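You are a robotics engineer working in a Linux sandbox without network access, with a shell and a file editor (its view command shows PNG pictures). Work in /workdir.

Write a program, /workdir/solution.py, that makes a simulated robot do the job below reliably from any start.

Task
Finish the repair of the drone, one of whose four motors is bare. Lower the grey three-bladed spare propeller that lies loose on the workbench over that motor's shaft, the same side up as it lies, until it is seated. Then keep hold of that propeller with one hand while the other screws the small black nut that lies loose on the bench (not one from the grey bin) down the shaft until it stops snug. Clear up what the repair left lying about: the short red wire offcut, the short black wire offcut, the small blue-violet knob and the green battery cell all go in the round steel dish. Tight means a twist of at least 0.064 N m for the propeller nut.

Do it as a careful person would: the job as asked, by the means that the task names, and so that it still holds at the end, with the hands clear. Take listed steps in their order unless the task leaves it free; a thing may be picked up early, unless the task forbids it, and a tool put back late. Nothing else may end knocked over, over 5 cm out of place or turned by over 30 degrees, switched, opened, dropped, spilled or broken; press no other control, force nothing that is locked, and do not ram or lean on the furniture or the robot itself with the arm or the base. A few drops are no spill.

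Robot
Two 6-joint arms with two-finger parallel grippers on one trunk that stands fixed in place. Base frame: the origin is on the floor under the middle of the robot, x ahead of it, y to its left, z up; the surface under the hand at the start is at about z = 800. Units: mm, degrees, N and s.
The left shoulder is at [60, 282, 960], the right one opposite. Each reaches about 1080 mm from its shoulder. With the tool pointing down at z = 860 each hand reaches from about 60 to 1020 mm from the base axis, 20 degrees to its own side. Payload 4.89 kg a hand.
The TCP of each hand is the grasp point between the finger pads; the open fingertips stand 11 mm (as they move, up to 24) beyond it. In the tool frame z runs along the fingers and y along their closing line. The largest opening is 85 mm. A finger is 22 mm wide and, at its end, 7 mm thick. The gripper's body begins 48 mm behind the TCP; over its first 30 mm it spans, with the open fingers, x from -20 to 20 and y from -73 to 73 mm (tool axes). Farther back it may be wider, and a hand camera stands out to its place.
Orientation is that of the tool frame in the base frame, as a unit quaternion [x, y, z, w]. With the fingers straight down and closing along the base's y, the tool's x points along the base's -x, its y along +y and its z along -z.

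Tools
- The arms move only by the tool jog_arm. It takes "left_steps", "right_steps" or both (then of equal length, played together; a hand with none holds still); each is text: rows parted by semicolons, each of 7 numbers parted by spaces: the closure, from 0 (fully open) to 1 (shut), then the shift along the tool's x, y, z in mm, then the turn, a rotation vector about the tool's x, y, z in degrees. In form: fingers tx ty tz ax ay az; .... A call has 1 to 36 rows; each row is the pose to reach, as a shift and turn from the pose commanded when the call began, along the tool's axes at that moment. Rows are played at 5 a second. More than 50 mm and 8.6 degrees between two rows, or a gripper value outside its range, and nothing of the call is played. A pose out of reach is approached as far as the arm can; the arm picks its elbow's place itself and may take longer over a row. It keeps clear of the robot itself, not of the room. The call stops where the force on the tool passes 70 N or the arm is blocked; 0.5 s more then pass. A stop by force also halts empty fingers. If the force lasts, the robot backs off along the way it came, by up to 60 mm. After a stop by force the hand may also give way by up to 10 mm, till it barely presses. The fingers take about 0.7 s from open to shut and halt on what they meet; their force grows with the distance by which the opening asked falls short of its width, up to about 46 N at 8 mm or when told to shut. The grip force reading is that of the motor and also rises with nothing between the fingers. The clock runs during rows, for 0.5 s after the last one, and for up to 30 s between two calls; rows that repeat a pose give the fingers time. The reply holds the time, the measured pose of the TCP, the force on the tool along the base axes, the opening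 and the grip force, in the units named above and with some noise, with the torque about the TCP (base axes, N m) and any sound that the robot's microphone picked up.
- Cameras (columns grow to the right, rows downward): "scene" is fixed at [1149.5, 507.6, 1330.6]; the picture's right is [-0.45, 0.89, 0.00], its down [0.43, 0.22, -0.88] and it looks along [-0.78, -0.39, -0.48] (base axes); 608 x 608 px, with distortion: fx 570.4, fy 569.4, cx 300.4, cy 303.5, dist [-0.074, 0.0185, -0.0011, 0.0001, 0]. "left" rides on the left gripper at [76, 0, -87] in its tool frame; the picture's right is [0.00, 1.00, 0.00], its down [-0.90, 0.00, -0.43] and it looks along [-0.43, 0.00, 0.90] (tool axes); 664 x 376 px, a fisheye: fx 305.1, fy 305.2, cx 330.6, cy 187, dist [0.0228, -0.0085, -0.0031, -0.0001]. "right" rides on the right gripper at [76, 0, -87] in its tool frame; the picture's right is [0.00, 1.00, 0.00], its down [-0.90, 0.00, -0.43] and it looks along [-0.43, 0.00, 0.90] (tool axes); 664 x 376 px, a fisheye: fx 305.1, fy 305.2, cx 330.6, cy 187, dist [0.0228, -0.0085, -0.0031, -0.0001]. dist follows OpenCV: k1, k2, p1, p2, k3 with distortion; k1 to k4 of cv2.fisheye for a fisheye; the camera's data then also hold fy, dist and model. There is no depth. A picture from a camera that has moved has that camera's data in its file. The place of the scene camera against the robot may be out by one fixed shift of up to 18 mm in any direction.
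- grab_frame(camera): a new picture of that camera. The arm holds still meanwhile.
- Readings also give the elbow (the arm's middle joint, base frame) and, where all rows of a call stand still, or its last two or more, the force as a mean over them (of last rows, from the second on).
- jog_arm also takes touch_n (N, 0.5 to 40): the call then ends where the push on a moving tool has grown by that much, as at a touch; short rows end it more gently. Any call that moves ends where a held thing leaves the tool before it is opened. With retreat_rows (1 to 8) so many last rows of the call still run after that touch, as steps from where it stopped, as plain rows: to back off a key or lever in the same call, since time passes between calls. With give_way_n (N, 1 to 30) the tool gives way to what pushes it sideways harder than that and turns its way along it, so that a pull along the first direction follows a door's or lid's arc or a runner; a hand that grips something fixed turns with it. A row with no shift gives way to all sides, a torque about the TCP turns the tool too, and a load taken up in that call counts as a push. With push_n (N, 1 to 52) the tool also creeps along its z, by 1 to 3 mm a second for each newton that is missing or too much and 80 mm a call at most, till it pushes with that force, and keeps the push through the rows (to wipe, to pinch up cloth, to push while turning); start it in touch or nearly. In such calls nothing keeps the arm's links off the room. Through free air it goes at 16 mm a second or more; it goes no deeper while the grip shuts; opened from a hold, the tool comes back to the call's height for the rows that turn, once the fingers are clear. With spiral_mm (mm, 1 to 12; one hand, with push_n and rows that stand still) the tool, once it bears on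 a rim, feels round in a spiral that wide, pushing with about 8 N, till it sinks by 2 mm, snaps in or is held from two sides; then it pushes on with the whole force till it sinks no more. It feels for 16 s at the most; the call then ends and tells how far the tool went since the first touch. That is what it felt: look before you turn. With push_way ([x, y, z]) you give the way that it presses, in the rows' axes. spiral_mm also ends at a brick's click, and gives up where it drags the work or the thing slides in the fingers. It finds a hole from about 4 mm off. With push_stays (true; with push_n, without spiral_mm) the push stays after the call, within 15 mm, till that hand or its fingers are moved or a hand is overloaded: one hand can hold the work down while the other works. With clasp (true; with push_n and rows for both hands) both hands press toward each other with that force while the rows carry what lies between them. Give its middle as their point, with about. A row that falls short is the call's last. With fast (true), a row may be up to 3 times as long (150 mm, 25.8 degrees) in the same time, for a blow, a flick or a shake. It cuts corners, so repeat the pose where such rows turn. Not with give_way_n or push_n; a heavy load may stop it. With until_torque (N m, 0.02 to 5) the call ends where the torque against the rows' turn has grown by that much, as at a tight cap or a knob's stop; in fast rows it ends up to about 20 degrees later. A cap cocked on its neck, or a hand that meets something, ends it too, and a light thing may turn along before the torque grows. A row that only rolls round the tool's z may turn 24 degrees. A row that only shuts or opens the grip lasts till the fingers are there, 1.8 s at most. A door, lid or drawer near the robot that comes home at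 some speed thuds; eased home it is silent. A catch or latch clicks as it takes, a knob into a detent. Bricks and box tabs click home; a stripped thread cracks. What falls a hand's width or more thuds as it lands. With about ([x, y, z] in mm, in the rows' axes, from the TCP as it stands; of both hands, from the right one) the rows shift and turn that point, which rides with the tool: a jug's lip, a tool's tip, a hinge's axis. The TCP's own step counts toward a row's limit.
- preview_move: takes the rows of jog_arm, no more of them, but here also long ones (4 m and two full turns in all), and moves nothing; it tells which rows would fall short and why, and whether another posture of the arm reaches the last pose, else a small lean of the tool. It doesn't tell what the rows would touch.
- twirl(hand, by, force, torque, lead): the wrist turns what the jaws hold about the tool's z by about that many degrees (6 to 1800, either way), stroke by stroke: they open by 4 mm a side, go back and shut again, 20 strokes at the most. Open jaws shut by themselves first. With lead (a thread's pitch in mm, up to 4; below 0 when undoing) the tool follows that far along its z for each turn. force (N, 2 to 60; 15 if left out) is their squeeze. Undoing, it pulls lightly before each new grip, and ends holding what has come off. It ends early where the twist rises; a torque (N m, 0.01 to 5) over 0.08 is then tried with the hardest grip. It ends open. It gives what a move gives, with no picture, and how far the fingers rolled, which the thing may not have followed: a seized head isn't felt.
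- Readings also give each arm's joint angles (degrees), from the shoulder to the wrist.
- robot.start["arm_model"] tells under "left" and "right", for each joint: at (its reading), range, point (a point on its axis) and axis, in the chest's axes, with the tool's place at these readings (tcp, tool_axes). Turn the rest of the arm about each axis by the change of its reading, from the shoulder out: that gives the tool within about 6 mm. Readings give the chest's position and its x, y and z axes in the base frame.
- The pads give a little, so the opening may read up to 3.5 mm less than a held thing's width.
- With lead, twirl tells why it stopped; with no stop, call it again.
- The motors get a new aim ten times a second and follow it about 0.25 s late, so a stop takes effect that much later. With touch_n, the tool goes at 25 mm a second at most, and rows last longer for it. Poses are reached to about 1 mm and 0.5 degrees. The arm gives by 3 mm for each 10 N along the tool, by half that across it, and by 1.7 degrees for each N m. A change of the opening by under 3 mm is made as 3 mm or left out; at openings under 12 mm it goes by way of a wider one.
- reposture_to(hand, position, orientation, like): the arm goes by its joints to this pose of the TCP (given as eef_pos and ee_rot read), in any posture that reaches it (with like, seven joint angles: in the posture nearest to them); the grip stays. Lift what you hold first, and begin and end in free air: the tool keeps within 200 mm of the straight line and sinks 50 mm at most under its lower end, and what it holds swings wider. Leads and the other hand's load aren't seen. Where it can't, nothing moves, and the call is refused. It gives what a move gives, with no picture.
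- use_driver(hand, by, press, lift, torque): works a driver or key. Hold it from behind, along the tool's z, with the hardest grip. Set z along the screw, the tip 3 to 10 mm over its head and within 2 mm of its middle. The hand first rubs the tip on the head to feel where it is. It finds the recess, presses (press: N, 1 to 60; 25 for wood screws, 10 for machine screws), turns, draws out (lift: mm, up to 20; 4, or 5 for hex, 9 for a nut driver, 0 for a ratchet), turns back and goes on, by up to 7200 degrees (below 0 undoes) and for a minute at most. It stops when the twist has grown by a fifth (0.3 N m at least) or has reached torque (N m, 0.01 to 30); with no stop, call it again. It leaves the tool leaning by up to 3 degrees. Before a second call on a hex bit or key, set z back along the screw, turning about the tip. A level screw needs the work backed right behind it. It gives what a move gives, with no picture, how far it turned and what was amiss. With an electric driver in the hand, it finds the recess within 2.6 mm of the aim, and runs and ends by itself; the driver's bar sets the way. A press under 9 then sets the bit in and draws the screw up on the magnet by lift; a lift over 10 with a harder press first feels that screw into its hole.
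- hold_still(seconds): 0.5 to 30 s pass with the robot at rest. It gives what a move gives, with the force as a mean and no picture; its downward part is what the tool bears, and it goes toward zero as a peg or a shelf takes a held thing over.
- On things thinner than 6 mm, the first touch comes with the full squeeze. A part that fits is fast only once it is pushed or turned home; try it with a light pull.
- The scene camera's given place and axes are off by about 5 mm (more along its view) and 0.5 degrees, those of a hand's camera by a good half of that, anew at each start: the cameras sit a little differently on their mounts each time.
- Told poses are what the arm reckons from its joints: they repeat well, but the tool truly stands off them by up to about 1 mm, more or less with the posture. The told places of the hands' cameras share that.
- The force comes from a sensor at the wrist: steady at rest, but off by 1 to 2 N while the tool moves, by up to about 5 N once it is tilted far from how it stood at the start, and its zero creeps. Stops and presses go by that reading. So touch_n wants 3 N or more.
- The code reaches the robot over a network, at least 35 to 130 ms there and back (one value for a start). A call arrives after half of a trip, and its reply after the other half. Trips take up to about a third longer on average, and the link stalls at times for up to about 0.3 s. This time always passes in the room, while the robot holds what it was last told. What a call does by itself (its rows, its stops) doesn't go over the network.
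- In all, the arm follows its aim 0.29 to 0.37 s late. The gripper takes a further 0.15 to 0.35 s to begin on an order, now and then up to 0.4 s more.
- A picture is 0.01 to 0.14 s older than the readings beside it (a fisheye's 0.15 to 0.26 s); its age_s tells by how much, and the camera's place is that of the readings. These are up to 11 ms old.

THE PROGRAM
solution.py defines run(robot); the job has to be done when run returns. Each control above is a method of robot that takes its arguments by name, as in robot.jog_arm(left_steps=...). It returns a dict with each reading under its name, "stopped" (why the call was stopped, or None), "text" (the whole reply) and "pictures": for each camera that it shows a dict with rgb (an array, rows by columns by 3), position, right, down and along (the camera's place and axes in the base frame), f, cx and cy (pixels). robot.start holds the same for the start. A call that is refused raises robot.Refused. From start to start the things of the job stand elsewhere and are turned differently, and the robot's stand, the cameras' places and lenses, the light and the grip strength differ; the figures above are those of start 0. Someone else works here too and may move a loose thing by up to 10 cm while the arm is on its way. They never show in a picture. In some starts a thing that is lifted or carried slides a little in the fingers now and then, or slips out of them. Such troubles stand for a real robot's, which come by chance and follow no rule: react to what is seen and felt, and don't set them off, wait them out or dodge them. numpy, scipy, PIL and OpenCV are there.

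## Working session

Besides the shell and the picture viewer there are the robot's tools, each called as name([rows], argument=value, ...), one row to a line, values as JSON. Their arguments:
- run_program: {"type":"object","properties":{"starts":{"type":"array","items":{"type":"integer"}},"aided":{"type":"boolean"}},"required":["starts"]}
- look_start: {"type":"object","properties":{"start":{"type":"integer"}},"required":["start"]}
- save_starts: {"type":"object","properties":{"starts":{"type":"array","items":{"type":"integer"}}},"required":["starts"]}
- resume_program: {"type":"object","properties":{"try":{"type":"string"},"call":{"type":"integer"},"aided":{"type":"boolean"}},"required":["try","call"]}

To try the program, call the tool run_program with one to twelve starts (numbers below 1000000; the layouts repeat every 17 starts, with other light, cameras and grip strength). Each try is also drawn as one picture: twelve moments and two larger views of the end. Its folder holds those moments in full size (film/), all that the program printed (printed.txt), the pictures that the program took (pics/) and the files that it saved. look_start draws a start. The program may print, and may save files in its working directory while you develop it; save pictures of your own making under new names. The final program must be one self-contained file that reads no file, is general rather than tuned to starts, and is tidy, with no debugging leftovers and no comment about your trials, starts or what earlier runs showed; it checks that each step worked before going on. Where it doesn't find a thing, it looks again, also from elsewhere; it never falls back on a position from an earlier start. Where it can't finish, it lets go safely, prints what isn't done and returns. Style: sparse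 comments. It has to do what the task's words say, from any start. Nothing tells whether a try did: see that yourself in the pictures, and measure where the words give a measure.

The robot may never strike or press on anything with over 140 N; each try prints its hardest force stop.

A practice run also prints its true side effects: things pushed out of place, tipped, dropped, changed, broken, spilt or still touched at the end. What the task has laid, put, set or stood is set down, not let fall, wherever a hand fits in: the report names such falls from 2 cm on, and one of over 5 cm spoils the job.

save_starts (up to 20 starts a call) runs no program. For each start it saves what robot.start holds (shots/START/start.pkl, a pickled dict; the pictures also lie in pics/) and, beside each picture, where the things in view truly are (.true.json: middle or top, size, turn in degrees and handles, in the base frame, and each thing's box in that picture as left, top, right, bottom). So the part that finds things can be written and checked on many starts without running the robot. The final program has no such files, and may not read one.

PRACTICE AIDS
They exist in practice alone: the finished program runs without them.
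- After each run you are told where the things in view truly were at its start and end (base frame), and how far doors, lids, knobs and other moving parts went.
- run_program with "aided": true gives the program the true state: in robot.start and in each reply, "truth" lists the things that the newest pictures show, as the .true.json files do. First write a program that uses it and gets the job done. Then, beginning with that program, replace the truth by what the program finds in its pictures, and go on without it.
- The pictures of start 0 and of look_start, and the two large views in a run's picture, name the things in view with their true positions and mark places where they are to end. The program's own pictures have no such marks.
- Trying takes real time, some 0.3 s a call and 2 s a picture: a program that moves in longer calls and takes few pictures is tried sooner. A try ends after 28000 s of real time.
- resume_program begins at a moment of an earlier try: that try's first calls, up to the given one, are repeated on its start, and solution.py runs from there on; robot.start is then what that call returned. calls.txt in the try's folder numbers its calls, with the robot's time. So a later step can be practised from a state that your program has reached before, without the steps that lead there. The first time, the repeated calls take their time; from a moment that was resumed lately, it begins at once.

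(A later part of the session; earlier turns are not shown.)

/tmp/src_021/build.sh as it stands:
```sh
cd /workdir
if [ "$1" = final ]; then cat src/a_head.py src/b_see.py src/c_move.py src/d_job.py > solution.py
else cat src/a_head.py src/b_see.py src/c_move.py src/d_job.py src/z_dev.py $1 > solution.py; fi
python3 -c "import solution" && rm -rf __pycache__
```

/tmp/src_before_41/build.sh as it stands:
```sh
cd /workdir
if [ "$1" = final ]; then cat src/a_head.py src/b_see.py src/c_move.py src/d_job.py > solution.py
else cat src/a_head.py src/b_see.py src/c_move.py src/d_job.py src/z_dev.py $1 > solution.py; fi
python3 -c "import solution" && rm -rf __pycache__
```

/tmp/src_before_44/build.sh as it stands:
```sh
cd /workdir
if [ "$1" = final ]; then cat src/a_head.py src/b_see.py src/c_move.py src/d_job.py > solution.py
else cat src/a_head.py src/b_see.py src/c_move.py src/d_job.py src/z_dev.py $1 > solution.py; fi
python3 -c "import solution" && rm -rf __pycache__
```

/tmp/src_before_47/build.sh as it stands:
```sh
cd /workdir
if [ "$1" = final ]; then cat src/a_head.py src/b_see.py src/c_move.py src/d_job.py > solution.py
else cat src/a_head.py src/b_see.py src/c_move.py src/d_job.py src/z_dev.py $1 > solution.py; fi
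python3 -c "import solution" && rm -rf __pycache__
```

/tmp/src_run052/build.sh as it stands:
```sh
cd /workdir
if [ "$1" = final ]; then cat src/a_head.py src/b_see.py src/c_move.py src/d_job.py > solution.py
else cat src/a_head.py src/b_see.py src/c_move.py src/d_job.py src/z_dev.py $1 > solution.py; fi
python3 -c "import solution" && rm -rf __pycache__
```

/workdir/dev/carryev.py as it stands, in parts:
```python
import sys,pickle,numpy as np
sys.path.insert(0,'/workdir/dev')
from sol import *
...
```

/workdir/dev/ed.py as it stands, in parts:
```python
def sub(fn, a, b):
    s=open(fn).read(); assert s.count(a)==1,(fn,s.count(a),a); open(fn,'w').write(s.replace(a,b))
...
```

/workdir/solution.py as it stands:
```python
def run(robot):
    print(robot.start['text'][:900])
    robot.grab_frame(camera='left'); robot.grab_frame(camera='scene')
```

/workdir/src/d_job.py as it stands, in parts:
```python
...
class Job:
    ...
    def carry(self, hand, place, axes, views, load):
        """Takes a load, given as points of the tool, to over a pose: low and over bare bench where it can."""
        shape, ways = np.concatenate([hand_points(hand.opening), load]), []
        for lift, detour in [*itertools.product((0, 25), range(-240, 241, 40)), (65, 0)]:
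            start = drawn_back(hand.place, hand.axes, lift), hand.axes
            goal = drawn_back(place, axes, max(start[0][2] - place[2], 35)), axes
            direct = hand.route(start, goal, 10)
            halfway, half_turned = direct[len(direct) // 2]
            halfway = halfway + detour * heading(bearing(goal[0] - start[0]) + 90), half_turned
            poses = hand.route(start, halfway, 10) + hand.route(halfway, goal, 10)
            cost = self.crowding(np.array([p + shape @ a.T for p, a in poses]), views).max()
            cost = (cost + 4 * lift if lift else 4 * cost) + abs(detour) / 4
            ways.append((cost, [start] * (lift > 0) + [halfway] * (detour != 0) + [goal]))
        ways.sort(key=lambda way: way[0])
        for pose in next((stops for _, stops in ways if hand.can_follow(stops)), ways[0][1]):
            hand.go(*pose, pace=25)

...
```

resume_program(try="052_start522", call=145, aided=true)

```text
start 522: the program ran to its end; ended at 256 s after 2 calls; force stops 0; side effects: nut fr tipped; picture: runs/057_start522/film.png
truly, at the start (base frame, mm): drone motor middle [702.0, 27.0, 859.0], turned to 0.0 degrees (shut 0.0, open 360.0); clockwise spare propeller middle [372.0, 435.0, 805.0], turned 158.0 degrees; lithium cell middle [309.0, -16.0, 809.0], turned -27.0 degrees; steel parts dish middle [396.0, -252.0, 815.0], turned -165.0 degrees; control knob middle [474.0, -70.0, 810.0], turned 121.0 degrees; wire offcut middle [413.0, 20.0, 802.0], turned -130.0 degrees; wire offcut middle [533.0, -40.0, 802.0], turned 57.0 degrees; pitch stick middle [638.0, 314.0, 861.0], turned to 0.0 degrees (shut -28.0, open 28.0); deep kit box catch middle [585.0, -304.0, 854.0], turned to 90.0 degrees (shut 0.0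, open 90.0); propeller nut middle [651.0, -160.0, 879.0], turned 180.0 degrees; radio power switch middle [634.0, 364.0, 846.0], slid to -0.0 (shut 0.0, open 8.0); throttle stick middle [626.0, 406.0, 858.0], turned to -28.0 degrees (shut -28.0, open 28.0); anticlockwise propeller middle [642.0, -147.0, 873.0], turned 180.0 degrees; arming switch middle [671.0, 422.0, 858.0], turned to -0.0 degrees (shut 0.0, open 40.0); drone motor middle [651.0, -160.0, 859.0], turned to -0.0 degrees (shut 0.0, open 360.0); deep kit box catch middle [551.0, -385.0, 854.0], turned to 90.0 degrees (shut 0.0, open 90.0)
truly, at the end (base frame, mm): 
truly, parts that move: drone motor turns from 0 (shut) to 360 (open) degrees: 0 at the start, 0 to 0 on the way, 0 at the end; pitch stick turns from -28 (shut) to 28 (open) degrees: 0 at the start, 0 to 0 on the way, 0 at the end; deep kit box catch turns from 0 (shut) to 90 (open) degrees: 90 at the start, 90 to 90 on the way, 90 at the end; radio power switch slides from 0 (shut) to 8 (open) mm: -0 at the start, -0 to -0 on the way, 0 at the end; throttle stick turns from -28 (shut) to 28 (open) degrees: -28 at the start, -28 to -28 on the way, -28 at the end; arming switch turns from 0 (shut) to 40 (open) degrees: -0 at the start, -0 to -0 on the way, -0 at the end; drone motor turns from 0 (shut) to 360 (open) degrees: -0 at the start, -0 to -0 on the way, -0 at the end; deep kit box catch turns from 0 (shut) to 90 (open) degrees: 90 at the start, 90 to 90 on the way, 90 at the end
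clock: 255.7
left_eef_pos: [557.1, 114.6, 941.5]
left_ee_rot: [-0.166, 0.986, 0.004, 0.0]
left_force: [0.2, 0.0, 0.1]
left_wrist_torque: [0.0, 0.03, 0.01]
left_opening: 5.1
left_grasp_force: 0.1
left_joint angles: [18.4, 16.7, 0.0, 101.2, 117.7, 90.3, 37.6]
left_elbow: [173.9, 375.0, 1367.0]
right_eef_pos: [399.8, -450.0, 1060.1]
right_ee_rot: [0.0, 1.0, -0.001, 0.0]
right_force: [-0.2, 0.4, 0.2]
right_wrist_torque: [-0.06, -0.02, -0.03]
right_opening: 85.1
right_grasp_force: 0.1
right_joint angles: [-28.1, -24.4, 0.0, 121.0, 96.6, 90.1, -28.2]
right_elbow: [-91.9, -330.9, 1346.8]
left joints allow a turn about the tool's z of: [210.0, -130.0]
chest position: [-0.0, -0.3, 960.0]
chest axes: [[1.0, 0.0, 0.0], [0.0, 1.0, 0.0], [0.0, 0.0, 1.0]]
```

```bash
cd /workdir && cp /tmp/final_052.py solution.py; ls runs/057_start522/ runs/057_start522/film; tail -12 runs/057_start522/calls.txt; ls runs/057_start522/pics | tail -6; ls runs/052_start522/film
```

```text
runs/057_start522/:
calls.txt
film
film.png
pics
printed.txt
solution.py

runs/057_start522/film:
00_198s.png
01_208s.png
02_208s.png
03_222s.png
04_222s.png
05_234s.png
06_234s.png
07_248s.png
08_248s.png
09_256s.png
10_256s.png
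11_256s.png
136 236.6 s jog_arm
137 238.3 s jog_arm
138 240.4 s jog_arm
139 240.6 s preview_move
140 241.2 s preview_move
141 245.5 s jog_arm
142 248.3 s jog_arm
143 250.2 s jog_arm
144 251.4 s jog_arm
145 255.7 s jog_arm
146 255.8 s grab_frame
147 255.9 s grab_frame
176_left.json
176_left.png
177_scene.json
177_scene.png
00_0s.png
01_35s.png
02_56s.png
03_85s.png
04_120s.png
05_154s.png
06_193s.png
07_239s.png
08_299s.png
09_454s.png
10_576s.png
11_683s.png
```

View /workdir/runs/057_start522/film.png

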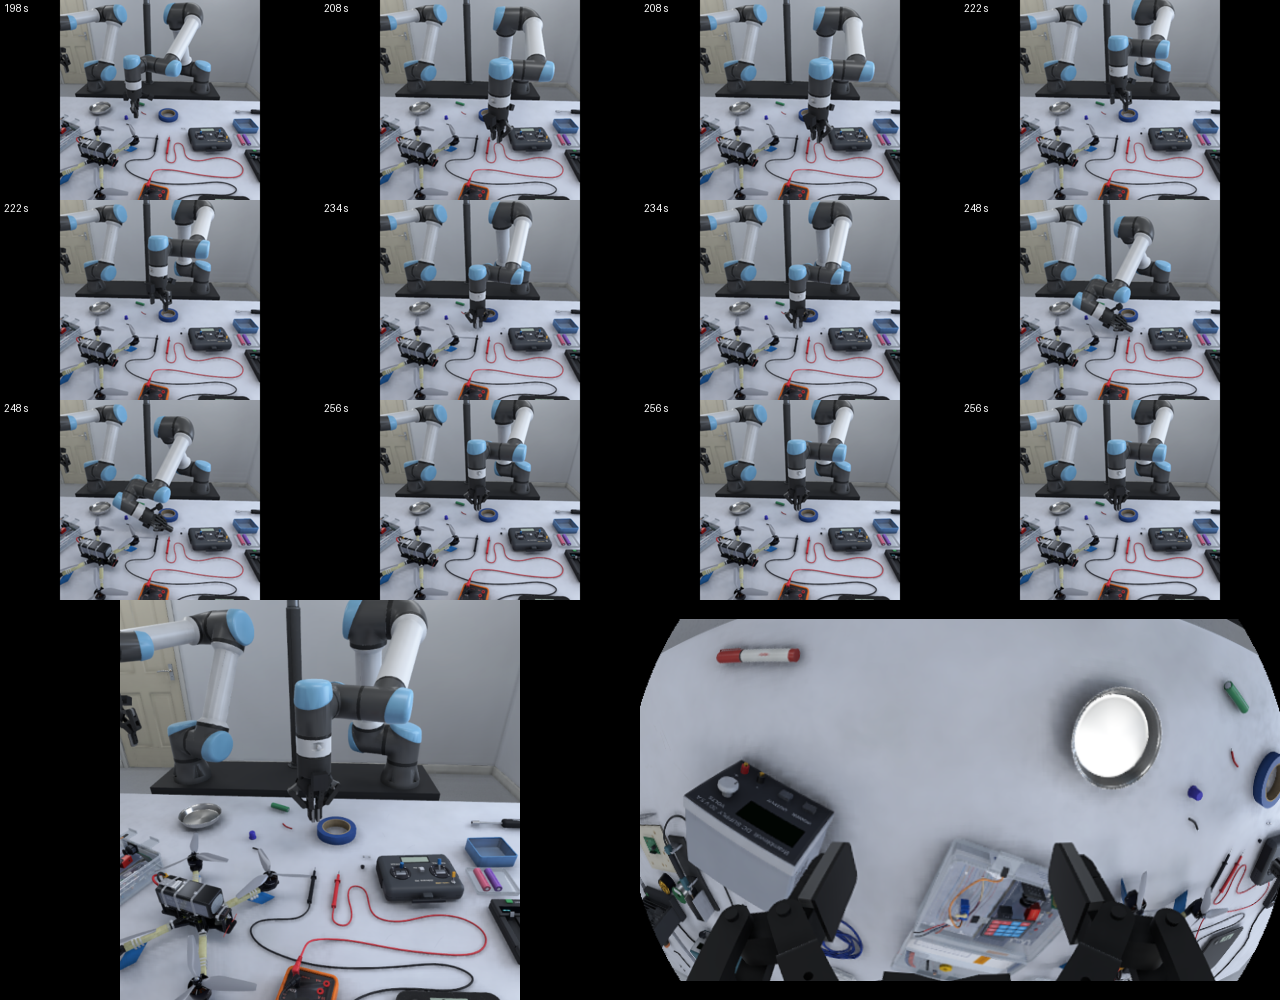

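```bash
cd /workdir && python3 - <<'E'
import sys; sys.path.insert(0,'/workdir/dev')
from ed import *
sub(D, """            cost = (cost + 4 * lift if lift else 4 * cost) + abs(detour) / 4
""", """            # What stands on the bench is mostly low, so crowding weighs most on the lowest way.
            cost = (1 if lift else 4) * cost + 4 * lift + abs(detour) / 4
""")
E
sh src/build.sh final && cp solution.py dev/sol.py && cp solution.py /tmp/final_058.py && cp -r src /tmp/src_run058 && awk 'length>120' solution.py | wc -l && (python3 -m pyflakes solution.py 2>&1 | head); diff /tmp/final_052.py solution.py | grep -c '^[<>]'
```

```text
0
python3.13: No module named pyflakes
78
```

run_program(starts=[524,525,526,527,528,529,530,531,532,533,534,535])

```text
start 524: the program ran to its end; ended at 606 s after 299 calls; force stops 0; side effects: none; picture: runs/058_start524/film.png
truly, at the start (base frame, mm): drone motor middle [702.0, -23.0, 859.0], turned to 0.0 degrees (shut 0.0, open 360.0); clockwise spare propeller middle [452.0, 335.0, 805.0], turned -114.0 degrees; lithium cell middle [298.0, -173.0, 809.0], turned 155.0 degrees; steel parts dish middle [403.0, -358.0, 815.0], turned 127.0 degrees; control knob middle [508.0, -137.0, 810.0], turned 173.0 degrees; wire offcut middle [484.0, -47.0, 802.0], turned 75.0 degrees; wire offcut middle [562.0, -238.0, 802.0], turned 19.0 degrees; pitch stick middle [638.0, 264.0, 861.0], turned to 0.0 degrees (shut -28.0, open 28.0); propeller nut middle [651.0, -210.0, 879.0], turned 180.0 degrees; anticlockwise propeller middle [642.0, -197.0, 873.0], turned 180.0 degrees; test probe middle [666.0, 121.0, 805.0], turned 174.0 degrees; deep kit box catch middle [585.0, -354.0, 854.0], turned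 to 90.0 degrees (shut 0.0, open 90.0); glass fuse middle [546.0, 200.0, 802.0], turned -90.0 degrees; test probe middle [656.0, 65.0, 805.0], turned 177.0 degrees; drone motor middle [651.0, -210.0, 859.0], turned to -0.0 degrees (shut 0.0, open 360.0); radio power switch middle [634.0, 314.0, 846.0], slid to -0.0 (shut 0.0, open 8.0)
truly, at the end (base frame, mm): drone motor middle [700.0, -23.0, 859.0], turned to -31.2 degrees (shut 0.0, open 360.0); clockwise spare propeller middle [692.0, -37.0, 873.0], turned -57.0 degrees; lithium cell middle [426.0, -359.0, 823.0], turned 180.0 degrees; steel parts dish middle [403.0, -358.0, 815.0], turned 127.0 degrees; control knob middle [375.0, -359.0, 824.0], turned 100.0 degrees; wire offcut middle [395.0, -322.0, 816.0], turned 158.0 degrees; wire offcut middle [399.0, -382.0, 816.0], turned 102.0 degrees; deep kit box catch middle [551.0, -435.0, 854.0], turned to 90.0 degrees (shut 0.0, open 90.0); servo plug middle [566.0, -438.0, 857.0], turned 167.0 degrees; servo lead middle [613.0, -486.0, 863.0]; plastic cell tub middle [535.0, 525.0, 818.0], turned -176.0 degrees; deep kit box catch middle [585.0, -354.0, 854.0], turned to 90.0 degrees (shut 0.0, open 90.0); joystick module middle [612.0, -394.0, 851.0], turned 67.0 degrees; servo horn middle [637.0, -491.0, 866.0], turned to -0.0 degrees (shut -90.0, open 90.0); thumb stick middle [625.0, -400.0, 851.0], turned to -0.0 degrees (shut -25.0, open 25.0); throttle stick middle [626.0, 356.0, 858.0], turned to -28.0 degrees (shut -28.0, open 28.0)
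truly, parts that move: drone motor turns from 0 (shut) to 360 (open) degrees: 0 at the start, 0 to 2.6 on the way, 1.9 at the end; pitch stick turns from -28 (shut) to 28 (open) degrees: 0 at the start, 0 to 0 on the way, 0 at the end; deep kit box catch turns from 0 (shut) to 90 (open) degrees: 90 at the start, 90 to 90 on the way, 90 at the end; drone motor turns from 0 (shut) to 360 (open) degrees: -0 at the start, -0 to -0 on the way, 0 at the end; radio power switch slides from 0 (shut) to 8 (open) mm: -0 at the start, -0 to -0 on the way, -0 at the end; drone motor turns from 0 (shut) to 360 (open) degrees: 0 at the start, -32 to 0 on the way, -31.2 at the end; deep kit box catch turns from 0 (shut) to 90 (open) degrees: 90 at the start, 90 to 90 on the way, 90 at the end; deep kit box catch turns from 0 (shut) to 90 (open) degrees: 90 at the start, 90 to 90 on the way, 90 at the end
The nut is down after 5.9 turns; the twist at the wrist rose to the torque asked for (0.12 N m).
put the red wire in the dish: it slipped out of the fingers
put the black wire in the dish: it slipped out of the fingers

start 525: the program ran to its end; ended at 594 s after 267 calls; force stops 0; side effects: none; picture: runs/058_start525/film.png
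truly, at the start (base frame, mm): drone motor middle [702.0, 27.0, 859.0], turned to 0.0 degrees (shut 0.0, open 360.0); clockwise spare propeller middle [347.0, 356.0, 805.0], turned -95.0 degrees; lithium cell middle [320.0, -147.0, 809.0], turned -4.0 degrees; steel parts dish middle [447.0, -347.0, 815.0], turned -15.0 degrees; control knob middle [393.0, -155.0, 810.0], turned -54.0 degrees; wire offcut middle [500.0, -84.0, 802.0], turned 159.0 degrees; wire offcut middle [532.0, -199.0, 802.0], turned 89.0 degrees; masking tape middle [440.0, 170.0, 812.0], turned 180.0 degrees; glass fuse middle [546.0, 250.0, 802.0], turned -90.0 degrees; test probe middle [656.0, 115.0, 805.0], turned 177.0 degrees; pitch stick middle [638.0, 314.0, 861.0], turned to 0.0 degrees (shut -28.0, open 28.0); propeller nut middle [520.0, 0.0, 803.0], turned 180.0 degrees; test probe middle [666.0, 171.0, 805.0], turned 174.0 degrees; deep kit box catch middle [585.0, -304.0, 854.0], turned to 90.0 degrees (shut 0.0, open 90.0); propeller nut middle [651.0, -160.0, 879.0], turned 180.0 degrees; anticlockwise propeller middle [642.0, -147.0, 873.0], turned 180.0 degrees
truly, at the end (base frame, mm): drone motor middle [701.0, 28.0, 859.0], turned to -49.4 degrees (shut 0.0, open 360.0); clockwise spare propeller middle [717.0, 27.0, 873.0], turned 63.0 degrees; lithium cell middle [461.0, -347.0, 823.0], turned 0.0 degrees; steel parts dish middle [447.0, -347.0, 815.0], turned -15.0 degrees; control knob middle [416.0, -346.0, 824.0], turned -109.0 degrees; wire offcut middle [437.0, -325.0, 816.0], turned -78.0 degrees; wire offcut middle [441.0, -370.0, 816.0], turned 80.0 degrees; deep kit box catch middle [551.0, -385.0, 854.0], turned to 90.0 degrees (shut 0.0, open 90.0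); servo plug middle [566.0, -388.0, 857.0], turned 167.0 degrees; servo lead middle [613.0, -436.0, 863.0]; servo horn middle [637.0, -441.0, 866.0], turned to -0.0 degrees (shut -90.0, open 90.0); throttle stick middle [626.0, 406.0, 858.0], turned to -28.0 degrees (shut -28.0, open 28.0); plastic cell tub middle [535.0, 575.0, 818.0], turned -176.0 degrees; deep kit box catch middle [585.0, -304.0, 854.0], turned to 90.0 degrees (shut 0.0, open 90.0); joystick module middle [612.0, -344.0, 851.0], turned 67.0 degrees; supply power button middle [490.0, -646.0, 829.0], slid to -0.0 (shut 0.0, open 3.0)
truly, parts that move: drone motor turns from 0 (shut) to 360 (open) degrees: 0 at the start, -49.4 to 0 on the way, -49.4 at the end; pitch stick turns from -28 (shut) to 28 (open) degrees: 0 at the start, 0 to 0 on the way, 0 at the end; deep kit box catch turns from 0 (shut) to 90 (open) degrees: 90 at the start, 90 to 90 on the way, 90 at the end; deep kit box catch turns from 0 (shut) to 90 (open) degrees: 90 at the start, 90 to 90 on the way, 90 at the end; servo horn turns from -90 (shut) to 90 (open) degrees: -0 at the start, -0 to -0 on the way, -0 at the end; deep kit box catch turns from 0 (shut) to 90 (open) degrees: 90 at the start, 90 to 90 on the way, 90 at the end; supply power button slides from 0 (shut) to 3 (open) mm: -0 at the start, -0 to -0 on the way, -0 at the end; thumb stick turns from -25 (shut) to 25 (open) degrees: -0 at the start, -0 to -0 on the way, -0 at the end
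The nut is down after 6.1 turns; the twist at the wrist rose to the torque asked for (0.12 N m).

start 526: the program ran to its end; ended at 623 s after 298 calls; force stops 0; side effects: none; picture: runs/058_start526/film.png
truly, at the start (base frame, mm): drone motor middle [752.0, 77.0, 859.0], turned to 0.0 degrees (shut 0.0, open 360.0); clockwise spare propeller middle [467.0, 434.0, 805.0], turned -83.0 degrees; lithium cell middle [410.0, -88.0, 809.0], turned -166.0 degrees; steel parts dish middle [444.0, -211.0, 815.0], turned 95.0 degrees; control knob middle [532.0, -61.0, 810.0], turned 159.0 degrees; wire offcut middle [470.0, 26.0, 802.0], turned 161.0 degrees; wire offcut middle [580.0, 9.0, 802.0], turned 168.0 degrees; anticlockwise propeller middle [692.0, -97.0, 873.0], turned -180.0 degrees; deep kit box catch middle [636.0, -254.0, 854.0], turned to 90.0 degrees (shut 0.0, open 90.0); drone motor middle [701.0, -110.0, 859.0], turned to -0.0 degrees (shut 0.0, open 360.0); masking tape middle [490.0, 220.0, 812.0], turned -180.0 degrees; deep kit box catch middle [601.0, -334.0, 854.0], turned to 90.0 degrees (shut 0.0, open 90.0); joystick module middle [662.0, -294.0, 851.0], turned 67.0 degrees; servo plug middle [616.0, -338.0, 857.0], turned 167.0 degrees; sensor board middle [681.0, -238.0, 833.0], turned -113.0 degrees; thumb stick middle [675.0, -300.0, 851.0], turned to -0.0 degrees (shut -25.0, open 25.0)
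truly, at the end (base frame, mm): drone motor middle [750.0, 76.0, 859.0], turned to -27.2 degrees (shut 0.0, open 360.0); clockwise spare propeller middle [767.0, 77.0, 873.0], turned 69.0 degrees; lithium cell middle [472.0, -203.0, 823.0], turned -180.0 degrees; steel parts dish middle [444.0, -211.0, 815.0], turned 95.0 degrees; control knob middle [415.0, -210.0, 824.0], turned 78.0 degrees; wire offcut middle [442.0, -182.0, 816.0], turned 78.0 degrees; wire offcut middle [436.0, -233.0, 816.0], turned -101.0 degrees; voltage knob middle [483.0, -677.0, 884.0], turned to 0.0 degrees (shut 0.0, open 270.0); supply power button middle [540.0, -596.0, 829.0], slid to -0.0 (shut 0.0, open 3.0); deep kit box catch middle [601.0, -334.0, 854.0], turned to 90.0 degrees (shut 0.0, open 90.0); output button middle [521.0, -629.0, 829.0], slid to -0.0 (shut 0.0, open 3.0); servo plug middle [616.0, -338.0, 857.0], turned 167.0 degrees; servo lead middle [663.0, -386.0, 863.0]; marker pen middle [330.0, -660.0, 809.0], turned -100.0 degrees; bench power supply middle [561.0, -670.0, 864.0], turned -120.0 degrees; throttle stick middle [676.0, 456.0, 858.0], turned to -28.0 degrees (shut -28.0, open 28.0)
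truly, parts that move: drone motor turns from 0 (shut) to 360 (open) degrees: 0 at the start, 0 to 0 on the way, -0 at the end; deep kit box catch turns from 0 (shut) to 90 (open) degrees: 90 at the start, 90 to 90 on the way, 90 at the end; drone motor turns from 0 (shut) to 360 (open) degrees: -0 at the start, -0 to -0 on the way, 0 at the end; deep kit box catch turns from 0 (shut) to 90 (open) degrees: 90 at the start, 90 to 90 on the way, 90 at the end; thumb stick turns from -25 (shut) to 25 (open) degrees: -0 at the start, -0 to -0 on the way, -0 at the end; drone motor turns from 0 (shut) to 360 (open) degrees: 0 at the start, -27.2 to 0 on the way, -27.2 at the end; voltage knob turns from 0 (shut) to 270 (open) degrees: 0 at the start, 0 to 0 on the way, 0 at the end; supply power button slides from 0 (shut) to 3 (open) mm: -0 at the start, -0 to -0 on the way, -0 at the end
The nut is down after 6.0 turns; the twist at the wrist rose to the torque asked for (0.12 N m).
put the cell in the dish: the fingers did not close on it

start 527: the program ran to its end; ended at 568 s after 270 calls; force stops 0; side effects: none; picture: runs/058_start527/film.png
truly, at the start (base frame, mm): drone motor middle [752.0, 77.0, 859.0], turned to 0.0 degrees (shut 0.0, open 360.0); clockwise spare propeller middle [481.0, 427.0, 805.0], turned -15.0 degrees; lithium cell middle [319.0, -85.0, 809.0], turned 17.0 degrees; steel parts dish middle [481.0, -291.0, 815.0], turned -122.0 degrees; control knob middle [386.0, -76.0, 810.0], turned -37.0 degrees; wire offcut middle [436.0, 1.0, 802.0], turned -35.0 degrees; wire offcut middle [503.0, -39.0, 802.0], turned -57.0 degrees; pitch stick middle [688.0, 364.0, 861.0], turned to 0.0 degrees (shut -28.0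, open 28.0); radio power switch middle [684.0, 414.0, 846.0], slid to -0.0 (shut 0.0, open 8.0); throttle stick middle [676.0, 456.0, 858.0], turned to -28.0 degrees (shut -28.0, open 28.0); arming switch middle [721.0, 472.0, 858.0], turned to -0.0 degrees (shut 0.0, open 40.0); deep kit box catch middle [635.0, -254.0, 854.0], turned to 90.0 degrees (shut 0.0, open 90.0); radio transmitter middle [690.0, 410.0, 821.0], turned -90.0 degrees; deep kit box catch middle [601.0, -335.0, 854.0], turned to 90.0 degrees (shut 0.0, open 90.0); servo plug middle [616.0, -338.0, 857.0], turned 167.0 degrees; joystick module middle [662.0, -294.0, 851.0], turned 67.0 degrees
truly, at the end (base frame, mm): drone motor middle [752.0, 78.0, 859.0], turned to 2.0 degrees (shut 0.0, open 360.0); clockwise spare propeller middle [768.0, 78.0, 873.0], turned 66.0 degrees; lithium cell middle [489.0, -291.0, 823.0], turned -180.0 degrees; steel parts dish middle [481.0, -291.0, 815.0], turned -122.0 degrees; control knob middle [453.0, -291.0, 824.0], turned -82.0 degrees; wire offcut middle [477.0, -269.0, 816.0], turned 78.0 degrees; wire offcut middle [477.0, -314.0, 816.0], turned 102.0 degrees; voltage knob middle [483.0, -678.0, 884.0], turned to 0.0 degrees (shut 0.0, open 270.0); supply power button middle [540.0, -596.0, 829.0], slid to -0.0 (shut 0.0, open 3.0); deep kit box catch middle [601.0, -335.0, 854.0], turned to 90.0 degrees (shut 0.0, open 90.0); output button middle [521.0, -629.0, 829.0], slid to -0.0 (shut 0.0, open 3.0); servo plug middle [616.0, -338.0, 857.0], turned 167.0 degrees; servo lead middle [663.0, -386.0, 863.0]; marker pen middle [330.0, -660.0, 809.0], turned -100.0 degrees; bench power supply middle [561.0, -670.0, 864.0], turned -120.0 degrees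; throttle stick middle [676.0, 456.0, 858.0], turned to -28.0 degrees (shut -28.0, open 28.0)
truly, parts that move: drone motor turns from 0 (shut) to 360 (open) degrees: 0 at the start, 0 to 2.1 on the way, 2 at the end; pitch stick turns from -28 (shut) to 28 (open) degrees: 0 at the start, 0 to 0 on the way, 0 at the end; radio power switch slides from 0 (shut) to 8 (open) mm: -0 at the start, -0 to -0 on the way, -0 at the end; throttle stick turns from -28 (shut) to 28 (open) degrees: -28 at the start, -28 to -28 on the way, -28 at the end; arming switch turns from 0 (shut) to 40 (open) degrees: -0 at the start, -0 to -0 on the way, -0 at the end; deep kit box catch turns from 0 (shut) to 90 (open) degrees: 90 at the start, 90 to 90 on the way, 90 at the end; deep kit box catch turns from 0 (shut) to 90 (open) degrees: 90 at the start, 90 to 90 on the way, 90 at the end; voltage knob turns from 0 (shut) to 270 (open) degrees: 0 at the start, 0 to 0 on the way, 0 at the end
The nut is down after 5.9 turns; the twist at the wrist rose to the torque asked for (0.12 N m).

start 528: the program ran to its end; ended at 647 s after 314 calls; force stops 0; side effects: none; picture: runs/058_start528/film.png
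truly, at the start (base frame, mm): drone motor middle [802.0, 77.0, 859.0], turned to 0.0 degrees (shut 0.0, open 360.0); clockwise spare propeller middle [517.0, 402.0, 805.0], turned -157.0 degrees; lithium cell middle [494.0, -18.0, 809.0], turned -81.0 degrees; steel parts dish middle [538.0, -263.0, 815.0], turned -100.0 degrees; control knob middle [600.0, -68.0, 810.0], turned 84.0 degrees; wire offcut middle [565.0, 54.0, 802.0], turned -4.0 degrees; wire offcut middle [704.0, -142.0, 802.0], turned -95.0 degrees; masking tape middle [540.0, 220.0, 812.0], turned 180.0 degrees; deep kit box catch middle [685.0, -254.0, 854.0], turned to 90.0 degrees (shut 0.0, open 90.0); deep kit box catch middle [651.0, -335.0, 854.0], turned to 90.0 degrees (shut 0.0, open 90.0); servo plug middle [666.0, -338.0, 857.0], turned 167.0 degrees; propeller nut middle [620.0, 50.0, 803.0], turned 180.0 degrees; glass fuse middle [646.0, 300.0, 802.0], turned -90.0 degrees; joystick module middle [712.0, -294.0, 851.0], turned 67.0 degrees; thumb stick middle [725.0, -300.0, 851.0], turned to -0.0 degrees (shut -25.0, open 25.0); propeller nut middle [751.0, -110.0, 879.0], turned 180.0 degrees
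truly, at the end (base frame, mm): drone motor middle [800.0, 76.0, 859.0], turned to -13.0 degrees (shut 0.0, open 360.0); clockwise spare propeller middle [794.0, 91.0, 873.0], turned -179.0 degrees; lithium cell middle [544.0, -262.0, 823.0], turned 0.0 degrees; steel parts dish middle [538.0, -263.0, 815.0], turned -100.0 degrees; control knob middle [510.0, -261.0, 824.0], turned 22.0 degrees; wire offcut middle [532.0, -238.0, 816.0], turned 79.0 degrees; wire offcut middle [528.0, -284.0, 816.0], turned -78.0 degrees; voltage knob middle [533.0, -678.0, 884.0], turned to 0.0 degrees (shut 0.0, open 270.0); marker pen middle [380.0, -660.0, 809.0], turned -100.0 degrees; supply power button middle [590.0, -596.0, 829.0], slid to -0.0 (shut 0.0, open 3.0); output button middle [571.0, -629.0, 829.0], slid to -0.0 (shut 0.0, open 3.0); deep kit box catch middle [651.0, -335.0, 854.0], turned to 90.0 degrees (shut 0.0, open 90.0); servo plug middle [666.0, -338.0, 857.0], turned 167.0 degrees; masking tape middle [540.0, 220.0, 812.0], turned 180.0 degrees; bench power supply middle [611.0, -671.0, 864.0], turned -120.0 degrees; servo lead middle [713.0, -386.0, 863.0]
truly, parts that move: drone motor turns from 0 (shut) to 360 (open) degrees: 0 at the start, -13.7 to 0 on the way, -13 at the end; deep kit box catch turns from 0 (shut) to 90 (open) degrees: 90 at the start, 90 to 90 on the way, 90 at the end; deep kit box catch turns from 0 (shut) to 90 (open) degrees: 90 at the start, 90 to 90 on the way, 90 at the end; thumb stick turns from -25 (shut) to 25 (open) degrees: -0 at the start, -0 to -0 on the way, -0 at the end; voltage knob turns from 0 (shut) to 270 (open) degrees: 0 at the start, 0 to 0 on the way, 0 at the end; supply power button slides from 0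 (shut) to 3 (open) mm: -0 at the start, -0 to -0 on the way, -0 at the end; output button slides from 0 (shut) to 3 (open) mm: -0 at the start, -0 to -0 on the way, -0 at the end; deep kit box catch turns from 0 (shut) to 90 (open) degrees: 90 at the start, 90 to 90 on the way, 90 at the end
The nut is down after 6.0 turns; the twist at the wrist rose to the torque asked for (0.12 N m).
put the black wire in the dish: the fingers did not close on it
put the knob in the dish: the fingers did not close on it

start 529: the program ran to its end; ended at 572 s after 269 calls; force stops 0; side effects: none; picture: runs/058_start529/film.png
truly, at the start (base frame, mm): drone motor middle [752.0, 27.0, 859.0], turned to 0.0 degrees (shut 0.0, open 360.0); clockwise spare propeller middle [417.0, 424.0, 805.0], turned -28.0 degrees; lithium cell middle [451.0, -89.0, 809.0], turned -116.0 degrees; steel parts dish middle [479.0, -269.0, 815.0], turned -122.0 degrees; control knob middle [524.0, -134.0, 810.0], turned -32.0 degrees; wire offcut middle [536.0, 38.0, 802.0], turned 123.0 degrees; wire offcut middle [641.0, -132.0, 802.0], turned 155.0 degrees; pitch stick middle [688.0, 314.0, 861.0], turned to 0.0 degrees (shut -28.0, open 28.0); radio power switch middle [684.0, 364.0, 846.0], slid to -0.0 (shut 0.0, open 8.0); throttle stick middle [676.0, 406.0, 858.0], turned to -28.0 degrees (shut -28.0, open 28.0); arming switch middle [721.0, 422.0, 858.0], turned to -0.0 degrees (shut 0.0, open 40.0); radio transmitter middle [690.0, 360.0, 821.0], turned -90.0 degrees; glass fuse middle [596.0, 250.0, 802.0], turned -90.0 degrees; deep kit box catch middle [635.0, -304.0, 854.0], turned to 90.0 degrees (shut 0.0, open 90.0); deep kit box catch middle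 [601.0, -385.0, 854.0], turned to 90.0 degrees (shut 0.0, open 90.0); servo plug middle [616.0, -388.0, 857.0], turned 167.0 degrees
truly, at the end (base frame, mm): drone motor middle [750.0, 26.0, 859.0], turned to -48.4 degrees (shut 0.0, open 360.0); clockwise spare propeller middle [742.0, 40.0, 873.0], turned -173.0 degrees; lithium cell middle [500.0, -266.0, 823.0], turned -180.0 degrees; steel parts dish middle [479.0, -269.0, 815.0], turned -122.0 degrees; control knob middle [451.0, -268.0, 824.0], turned -64.0 degrees; wire offcut middle [472.0, -246.0, 816.0], turned -79.0 degrees; wire offcut middle [475.0, -288.0, 816.0], turned 100.0 degrees; deep kit box catch middle [601.0, -385.0, 854.0], turned to 90.0 degrees (shut 0.0, open 90.0); servo plug middle [616.0, -388.0, 857.0], turned 167.0 degrees; servo lead middle [663.0, -436.0, 863.0]; supply power button middle [540.0, -646.0, 829.0], slid to -0.0 (shut 0.0, open 3.0); plastic cell tub middle [585.0, 575.0, 818.0], turned -176.0 degrees; voltage knob middle [483.0, -728.0, 884.0], turned to 0.0 degrees (shut 0.0, open 270.0); deep kit box catch middle [635.0, -304.0, 854.0], turned to 90.0 degrees (shut 0.0, open 90.0); throttle stick middle [676.0, 406.0, 858.0], turned to -28.0 degrees (shut -28.0, open 28.0); output button middle [521.0, -679.0, 829.0], slid to -0.0 (shut 0.0, open 3.0)
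truly, parts that move: drone motor turns from 0 (shut) to 360 (open) degrees: 0 at the start, -48.4 to 0 on the way, -48.4 at the end; pitch stick turns from -28 (shut) to 28 (open) degrees: 0 at the start, 0 to 0 on the way, 0 at the end; radio power switch slides from 0 (shut) to 8 (open) mm: -0 at the start, -0 to -0 on the way, -0 at the end; throttle stick turns from -28 (shut) to 28 (open) degrees: -28 at the start, -28 to -28 on the way, -28 at the end; arming switch turns from 0 (shut) to 40 (open) degrees: -0 at the start, -0 to -0 on the way, -0 at the end; deep kit box catch turns from 0 (shut) to 90 (open) degrees: 90 at the start, 90 to 90 on the way, 90 at the end; deep kit box catch turns from 0 (shut) to 90 (open) degrees: 90 at the start, 90 to 90 on the way, 90 at the end; deep kit box catch turns from 0 (shut) to 90 (open) degrees: 90 at the start, 90 to 90 on the way, 90 at the end
The nut is down after 6.1 turns; the twist at the wrist rose to the torque asked for (0.12 N m).

start 530: the program ran to its end; ended at 616 s after 289 calls; force stops 0; side effects: none; picture: runs/058_start530/film.png
truly, at the start (base frame, mm): drone motor middle [752.0, -23.0, 859.0], turned to 0.0 degrees (shut 0.0, open 360.0); clockwise spare propeller middle [381.0, 274.0, 805.0], turned -97.0 degrees; lithium cell middle [434.0, -119.0, 809.0], turned 165.0 degrees; steel parts dish middle [478.0, -317.0, 815.0], turned -34.0 degrees; control knob middle [554.0, -132.0, 810.0], turned -177.0 degrees; wire offcut middle [525.0, -80.0, 802.0], turned 8.0 degrees; wire offcut middle [593.0, -220.0, 802.0], turned -91.0 degrees; propeller nut middle [701.0, -210.0, 879.0], turned 180.0 degrees; pitch stick middle [688.0, 264.0, 861.0], turned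 to 0.0 degrees (shut -28.0, open 28.0); deep kit box catch middle [635.0, -354.0, 854.0], turned to 90.0 degrees (shut 0.0, open 90.0); masking tape middle [490.0, 120.0, 812.0], turned 180.0 degrees; anticlockwise propeller middle [692.0, -197.0, 873.0], turned 180.0 degrees; glass fuse middle [596.0, 200.0, 802.0], turned -90.0 degrees; drone motor middle [701.0, -210.0, 859.0], turned to -0.0 degrees (shut 0.0, open 360.0); radio power switch middle [684.0, 314.0, 846.0], slid to -0.0 (shut 0.0, open 8.0); deep kit box catch middle [601.0, -435.0, 854.0], turned to 90.0 degrees (shut 0.0, open 90.0)
truly, at the end (base frame, mm): drone motor middle [750.0, -23.0, 859.0], turned to 284.7 degrees (shut 0.0, open 360.0); clockwise spare propeller middle [767.0, -23.0, 873.0], turned 63.0 degrees; lithium cell middle [509.0, -315.0, 823.0], turned 180.0 degrees; steel parts dish middle [478.0, -317.0, 815.0], turned -34.0 degrees; control knob middle [450.0, -317.0, 824.0], turned 168.0 degrees; wire offcut middle [474.0, -293.0, 816.0], turned 79.0 degrees; wire offcut middle [470.0, -336.0, 816.0], turned -101.0 degrees; deep kit box catch middle [601.0, -435.0, 854.0], turned to 90.0 degrees (shut 0.0, open 90.0); servo plug middle [616.0, -438.0, 857.0], turned 167.0 degrees; plastic cell tub middle [585.0, 525.0, 818.0], turned -176.0 degrees; deep kit box catch middle [635.0, -354.0, 854.0], turned to 90.0 degrees (shut 0.0, open 90.0); servo lead middle [663.0, -486.0, 863.0]; nut driver middle [430.0, 631.0, 812.0], turned -90.0 degrees; joystick module middle [662.0, -394.0, 851.0], turned 67.0 degrees; thumb stick middle [675.0, -400.0, 851.0], turned to -0.0 degrees (shut -25.0, open 25.0); servo horn middle [687.0, -491.0, 866.0], turned to -0.0 degrees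 (shut -90.0, open 90.0)
truly, parts that move: drone motor turns from 0 (shut) to 360 (open) degrees: 0 at the start, 0 to 0.2 on the way, -0 at the end; pitch stick turns from -28 (shut) to 28 (open) degrees: 0 at the start, 0 to 0 on the way, 0 at the end; deep kit box catch turns from 0 (shut) to 90 (open) degrees: 90 at the start, 90 to 90 on the way, 90 at the end; drone motor turns from 0 (shut) to 360 (open) degrees: -0 at the start, -0 to -0 on the way, 0 at the end; radio power switch slides from 0 (shut) to 8 (open) mm: -0 at the start, -0 to -0 on the way, -0 at the end; deep kit box catch turns from 0 (shut) to 90 (open) degrees: 90 at the start, 90 to 90 on the way, 90 at the end; drone motor turns from 0 (shut) to 360 (open) degrees: 0 at the start, 0 to 285.3 on the way, 284.7 at the end; throttle stick turns from -28 (shut) to 28 (open) degrees: -28 at the start, -28 to -28 on the way, -28 at the end
The nut is down after 5.9 turns; the twist at the wrist rose to the torque asked for (0.12 N m).

start 531: the program ran to its end; ended at 626 s after 308 calls; force stops 0; side effects: none; picture: runs/058_start531/film.png
truly, at the start (base frame, mm): drone motor middle [702.0, -23.0, 859.0], turned to 0.0 degrees (shut 0.0, open 360.0); clockwise spare propeller middle [312.0, 356.0, 805.0], turned 143.0 degrees; lithium cell middle [324.0, -94.0, 809.0], turned -18.0 degrees; steel parts dish middle [381.0, -343.0, 815.0], turned -124.0 degrees; control knob middle [419.0, -186.0, 810.0], turned -125.0 degrees; wire offcut middle [392.0, -63.0, 802.0], turned 76.0 degrees; wire offcut middle [485.0, -212.0, 802.0], turned 80.0 degrees; deep kit box catch middle [586.0, -354.0, 854.0], turned to 90.0 degrees (shut 0.0, open 90.0);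 propeller nut middle [651.0, -210.0, 879.0], turned -180.0 degrees; anticlockwise propeller middle [642.0, -197.0, 873.0], turned -180.0 degrees; deep kit box catch middle [551.0, -434.0, 854.0], turned to 90.0 degrees (shut 0.0, open 90.0); servo plug middle [566.0, -438.0, 857.0], turned 167.0 degrees; joystick module middle [612.0, -394.0, 851.0], turned 67.0 degrees; drone motor middle [651.0, -210.0, 859.0], turned to -0.0 degrees (shut 0.0, open 360.0); thumb stick middle [625.0, -400.0, 851.0], turned to -0.0 degrees (shut -25.0, open 25.0); sensor board middle [631.0, -338.0, 833.0], turned -113.0 degrees
truly, at the end (base frame, mm): drone motor middle [703.0, -23.0, 859.0], turned to -1.3 degrees (shut 0.0, open 360.0); clockwise spare propeller middle [694.0, -37.0, 873.0], turned -56.0 degrees; lithium cell middle [415.0, -348.0, 823.0], turned 0.0 degrees; steel parts dish middle [381.0, -343.0, 815.0], turned -124.0 degrees; control knob middle [351.0, -342.0, 824.0], turned -146.0 degrees; wire offcut middle [375.0, -320.0, 816.0], turned 79.0 degrees; wire offcut middle [372.0, -365.0, 816.0], turned -102.0 degrees; deep kit box catch middle [551.0, -434.0, 854.0], turned to 90.0 degrees (shut 0.0, open 90.0); servo plug middle [566.0, -438.0, 857.0], turned 167.0 degrees; servo lead middle [613.0, -486.0, 863.0]; deep kit box catch middle [586.0, -354.0, 854.0], turned to 90.0 degrees (shut 0.0, open 90.0); plastic cell tub middle [535.0, 525.0, 818.0], turned -176.0 degrees; joystick module middle [612.0, -394.0, 851.0], turned 67.0 degrees; thumb stick middle [625.0, -400.0, 851.0], turned to -0.0 degrees (shut -25.0, open 25.0); throttle stick middle [626.0, 356.0, 858.0], turned to -28.0 degrees (shut -28.0, open 28.0); servo middle [643.0, -489.0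, 851.0], turned 173.0 degrees
truly, parts that move: drone motor turns from 0 (shut) to 360 (open) degrees: 0 at the start, -2.4 to 0 on the way, -1.7 at the end; deep kit box catch turns from 0 (shut) to 90 (open) degrees: 90 at the start, 90 to 90 on the way, 90 at the end; deep kit box catch turns from 0 (shut) to 90 (open) degrees: 90 at the start, 90 to 90 on the way, 90 at the end; drone motor turns from 0 (shut) to 360 (open) degrees: -0 at the start, -0 to -0 on the way, -0 at the end; thumb stick turns from -25 (shut) to 25 (open) degrees: -0 at the start, -0 to -0 on the way, -0 at the end; drone motor turns from 0 (shut) to 360 (open) degrees: 0 at the start, -2 to 0 on the way, -1.3 at the end; servo horn turns from -90 (shut) to 90 (open) degrees: -0 at the start, -0 to -0 on the way, -0 at the end; pitch stick turns from -28 (shut) to 28 (open) degrees: 0 at the start, 0 to 0 on the way, 0 at the end
The nut is down after 6.1 turns; the twist at the wrist rose to the torque asked for (0.12 N m).
put the knob in the dish: it has been moved

start 532: the program ran to its end; ended at 688 s after 331 calls; force stops 0; side effects: none; picture: runs/058_start532/film.png
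truly, at the start (base frame, mm): drone motor middle [702.0, 77.0, 859.0], turned to 0.0 degrees (shut 0.0, open 360.0); clockwise spare propeller middle [421.0, 389.0, 805.0], turned 169.0 degrees; lithium cell middle [302.0, -89.0, 809.0], turned -28.0 degrees; steel parts dish middle [382.0, -226.0, 815.0], turned -53.0 degrees; control knob middle [407.0, 14.0, 810.0], turned -27.0 degrees; wire offcut middle [492.0, 31.0, 802.0], turned -81.0 degrees; wire offcut middle [568.0, -61.0, 802.0], turned -134.0 degrees; black battery lead middle [773.0, -118.0, 915.0]; red battery lead middle [776.0, -125.0, 913.0]; propeller nut middle [651.0, -110.0, 879.0], turned 180.0 degrees; anticlockwise propeller middle [642.0, -97.0, 873.0], turned 180.0 degrees; deep kit box catch middle [585.0, -254.0, 854.0], turned to 90.0 degrees (shut 0.0, open 90.0); drone battery plug middle [761.0, -117.0, 897.0], turned 166.0 degrees; buzzer middle [656.0, -286.0, 846.0], turned 170.0 degrees; thumb stick middle [625.0, -300.0, 851.0], turned to -0.0 degrees (shut -25.0, open 25.0); joystick module middle [612.0, -294.0, 851.0], turned 67.0 degrees
truly, at the end (base frame, mm): drone motor middle [701.0, 76.0, 859.0], turned to 218.4 degrees (shut 0.0, open 360.0); clockwise spare propeller middle [717.0, 77.0, 873.0], turned 70.0 degrees; lithium cell middle [403.0, -226.0, 823.0], turned 0.0 degrees; steel parts dish middle [382.0, -226.0, 815.0], turned -53.0 degrees; control knob middle [351.0, -226.0, 824.0], turned -97.0 degrees; wire offcut middle [375.0, -203.0, 816.0], turned 79.0 degrees; wire offcut middle [373.0, -255.0, 816.0], turned -119.0 degrees; deep kit box catch middle [551.0, -335.0, 854.0], turned to 90.0 degrees (shut 0.0, open 90.0); servo plug middle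 [566.0, -338.0, 857.0], turned 167.0 degrees; supply power button middle [490.0, -596.0, 829.0], slid to -0.0 (shut 0.0, open 3.0); voltage knob middle [433.0, -678.0, 884.0], turned to 0.0 degrees (shut 0.0, open 270.0); servo lead middle [613.0, -386.0, 863.0]; output button middle [471.0, -629.0, 829.0], slid to -0.0 (shut 0.0, open 3.0); servo horn middle [637.0, -391.0, 866.0], turned to -0.0 degrees (shut -90.0, open 90.0); bench power supply middle [511.0, -670.0, 864.0], turned -120.0 degrees; radio power switch middle [634.0, 414.0, 846.0], slid to -0.0 (shut 0.0, open 8.0)
truly, parts that move: drone motor turns from 0 (shut) to 360 (open) degrees: 0 at the start, 0 to 218.4 on the way, 218.4 at the end; deep kit box catch turns from 0 (shut) to 90 (open) degrees: 90 at the start, 90 to 90 on the way, 90 at the end; thumb stick turns from -25 (shut) to 25 (open) degrees: -0 at the start, -0 to -0 on the way, -0 at the end; supply power button slides from 0 (shut) to 3 (open) mm: -0 at the start, -0 to -0 on the way, -0 at the end; pitch stick turns from -28 (shut) to 28 (open) degrees: 0 at the start, 0 to 0 on the way, 0 at the end; output button slides from 0 (shut) to 3 (open) mm: -0 at the start, -0 to -0 on the way, -0 at the end; servo horn turns from -90 (shut) to 90 (open) degrees: -0 at the start, -0 to -0 on the way, -0 at the end; radio power switch slides from 0 (shut) to 8 (open) mm: -0 at the start, -0 to -0 on the way, -0 at the end
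The nut is down after 6.0 turns; the twist at the wrist rose to the torque asked for (0.12 N m).
put the black wire in the dish: it slipped out of the fingers
put the knob in the dish: the dish is not where it was

start 533: the program ran to its end; ended at 601 s after 272 calls; force stops 0; side effects: none; picture: runs/058_start533/film.png
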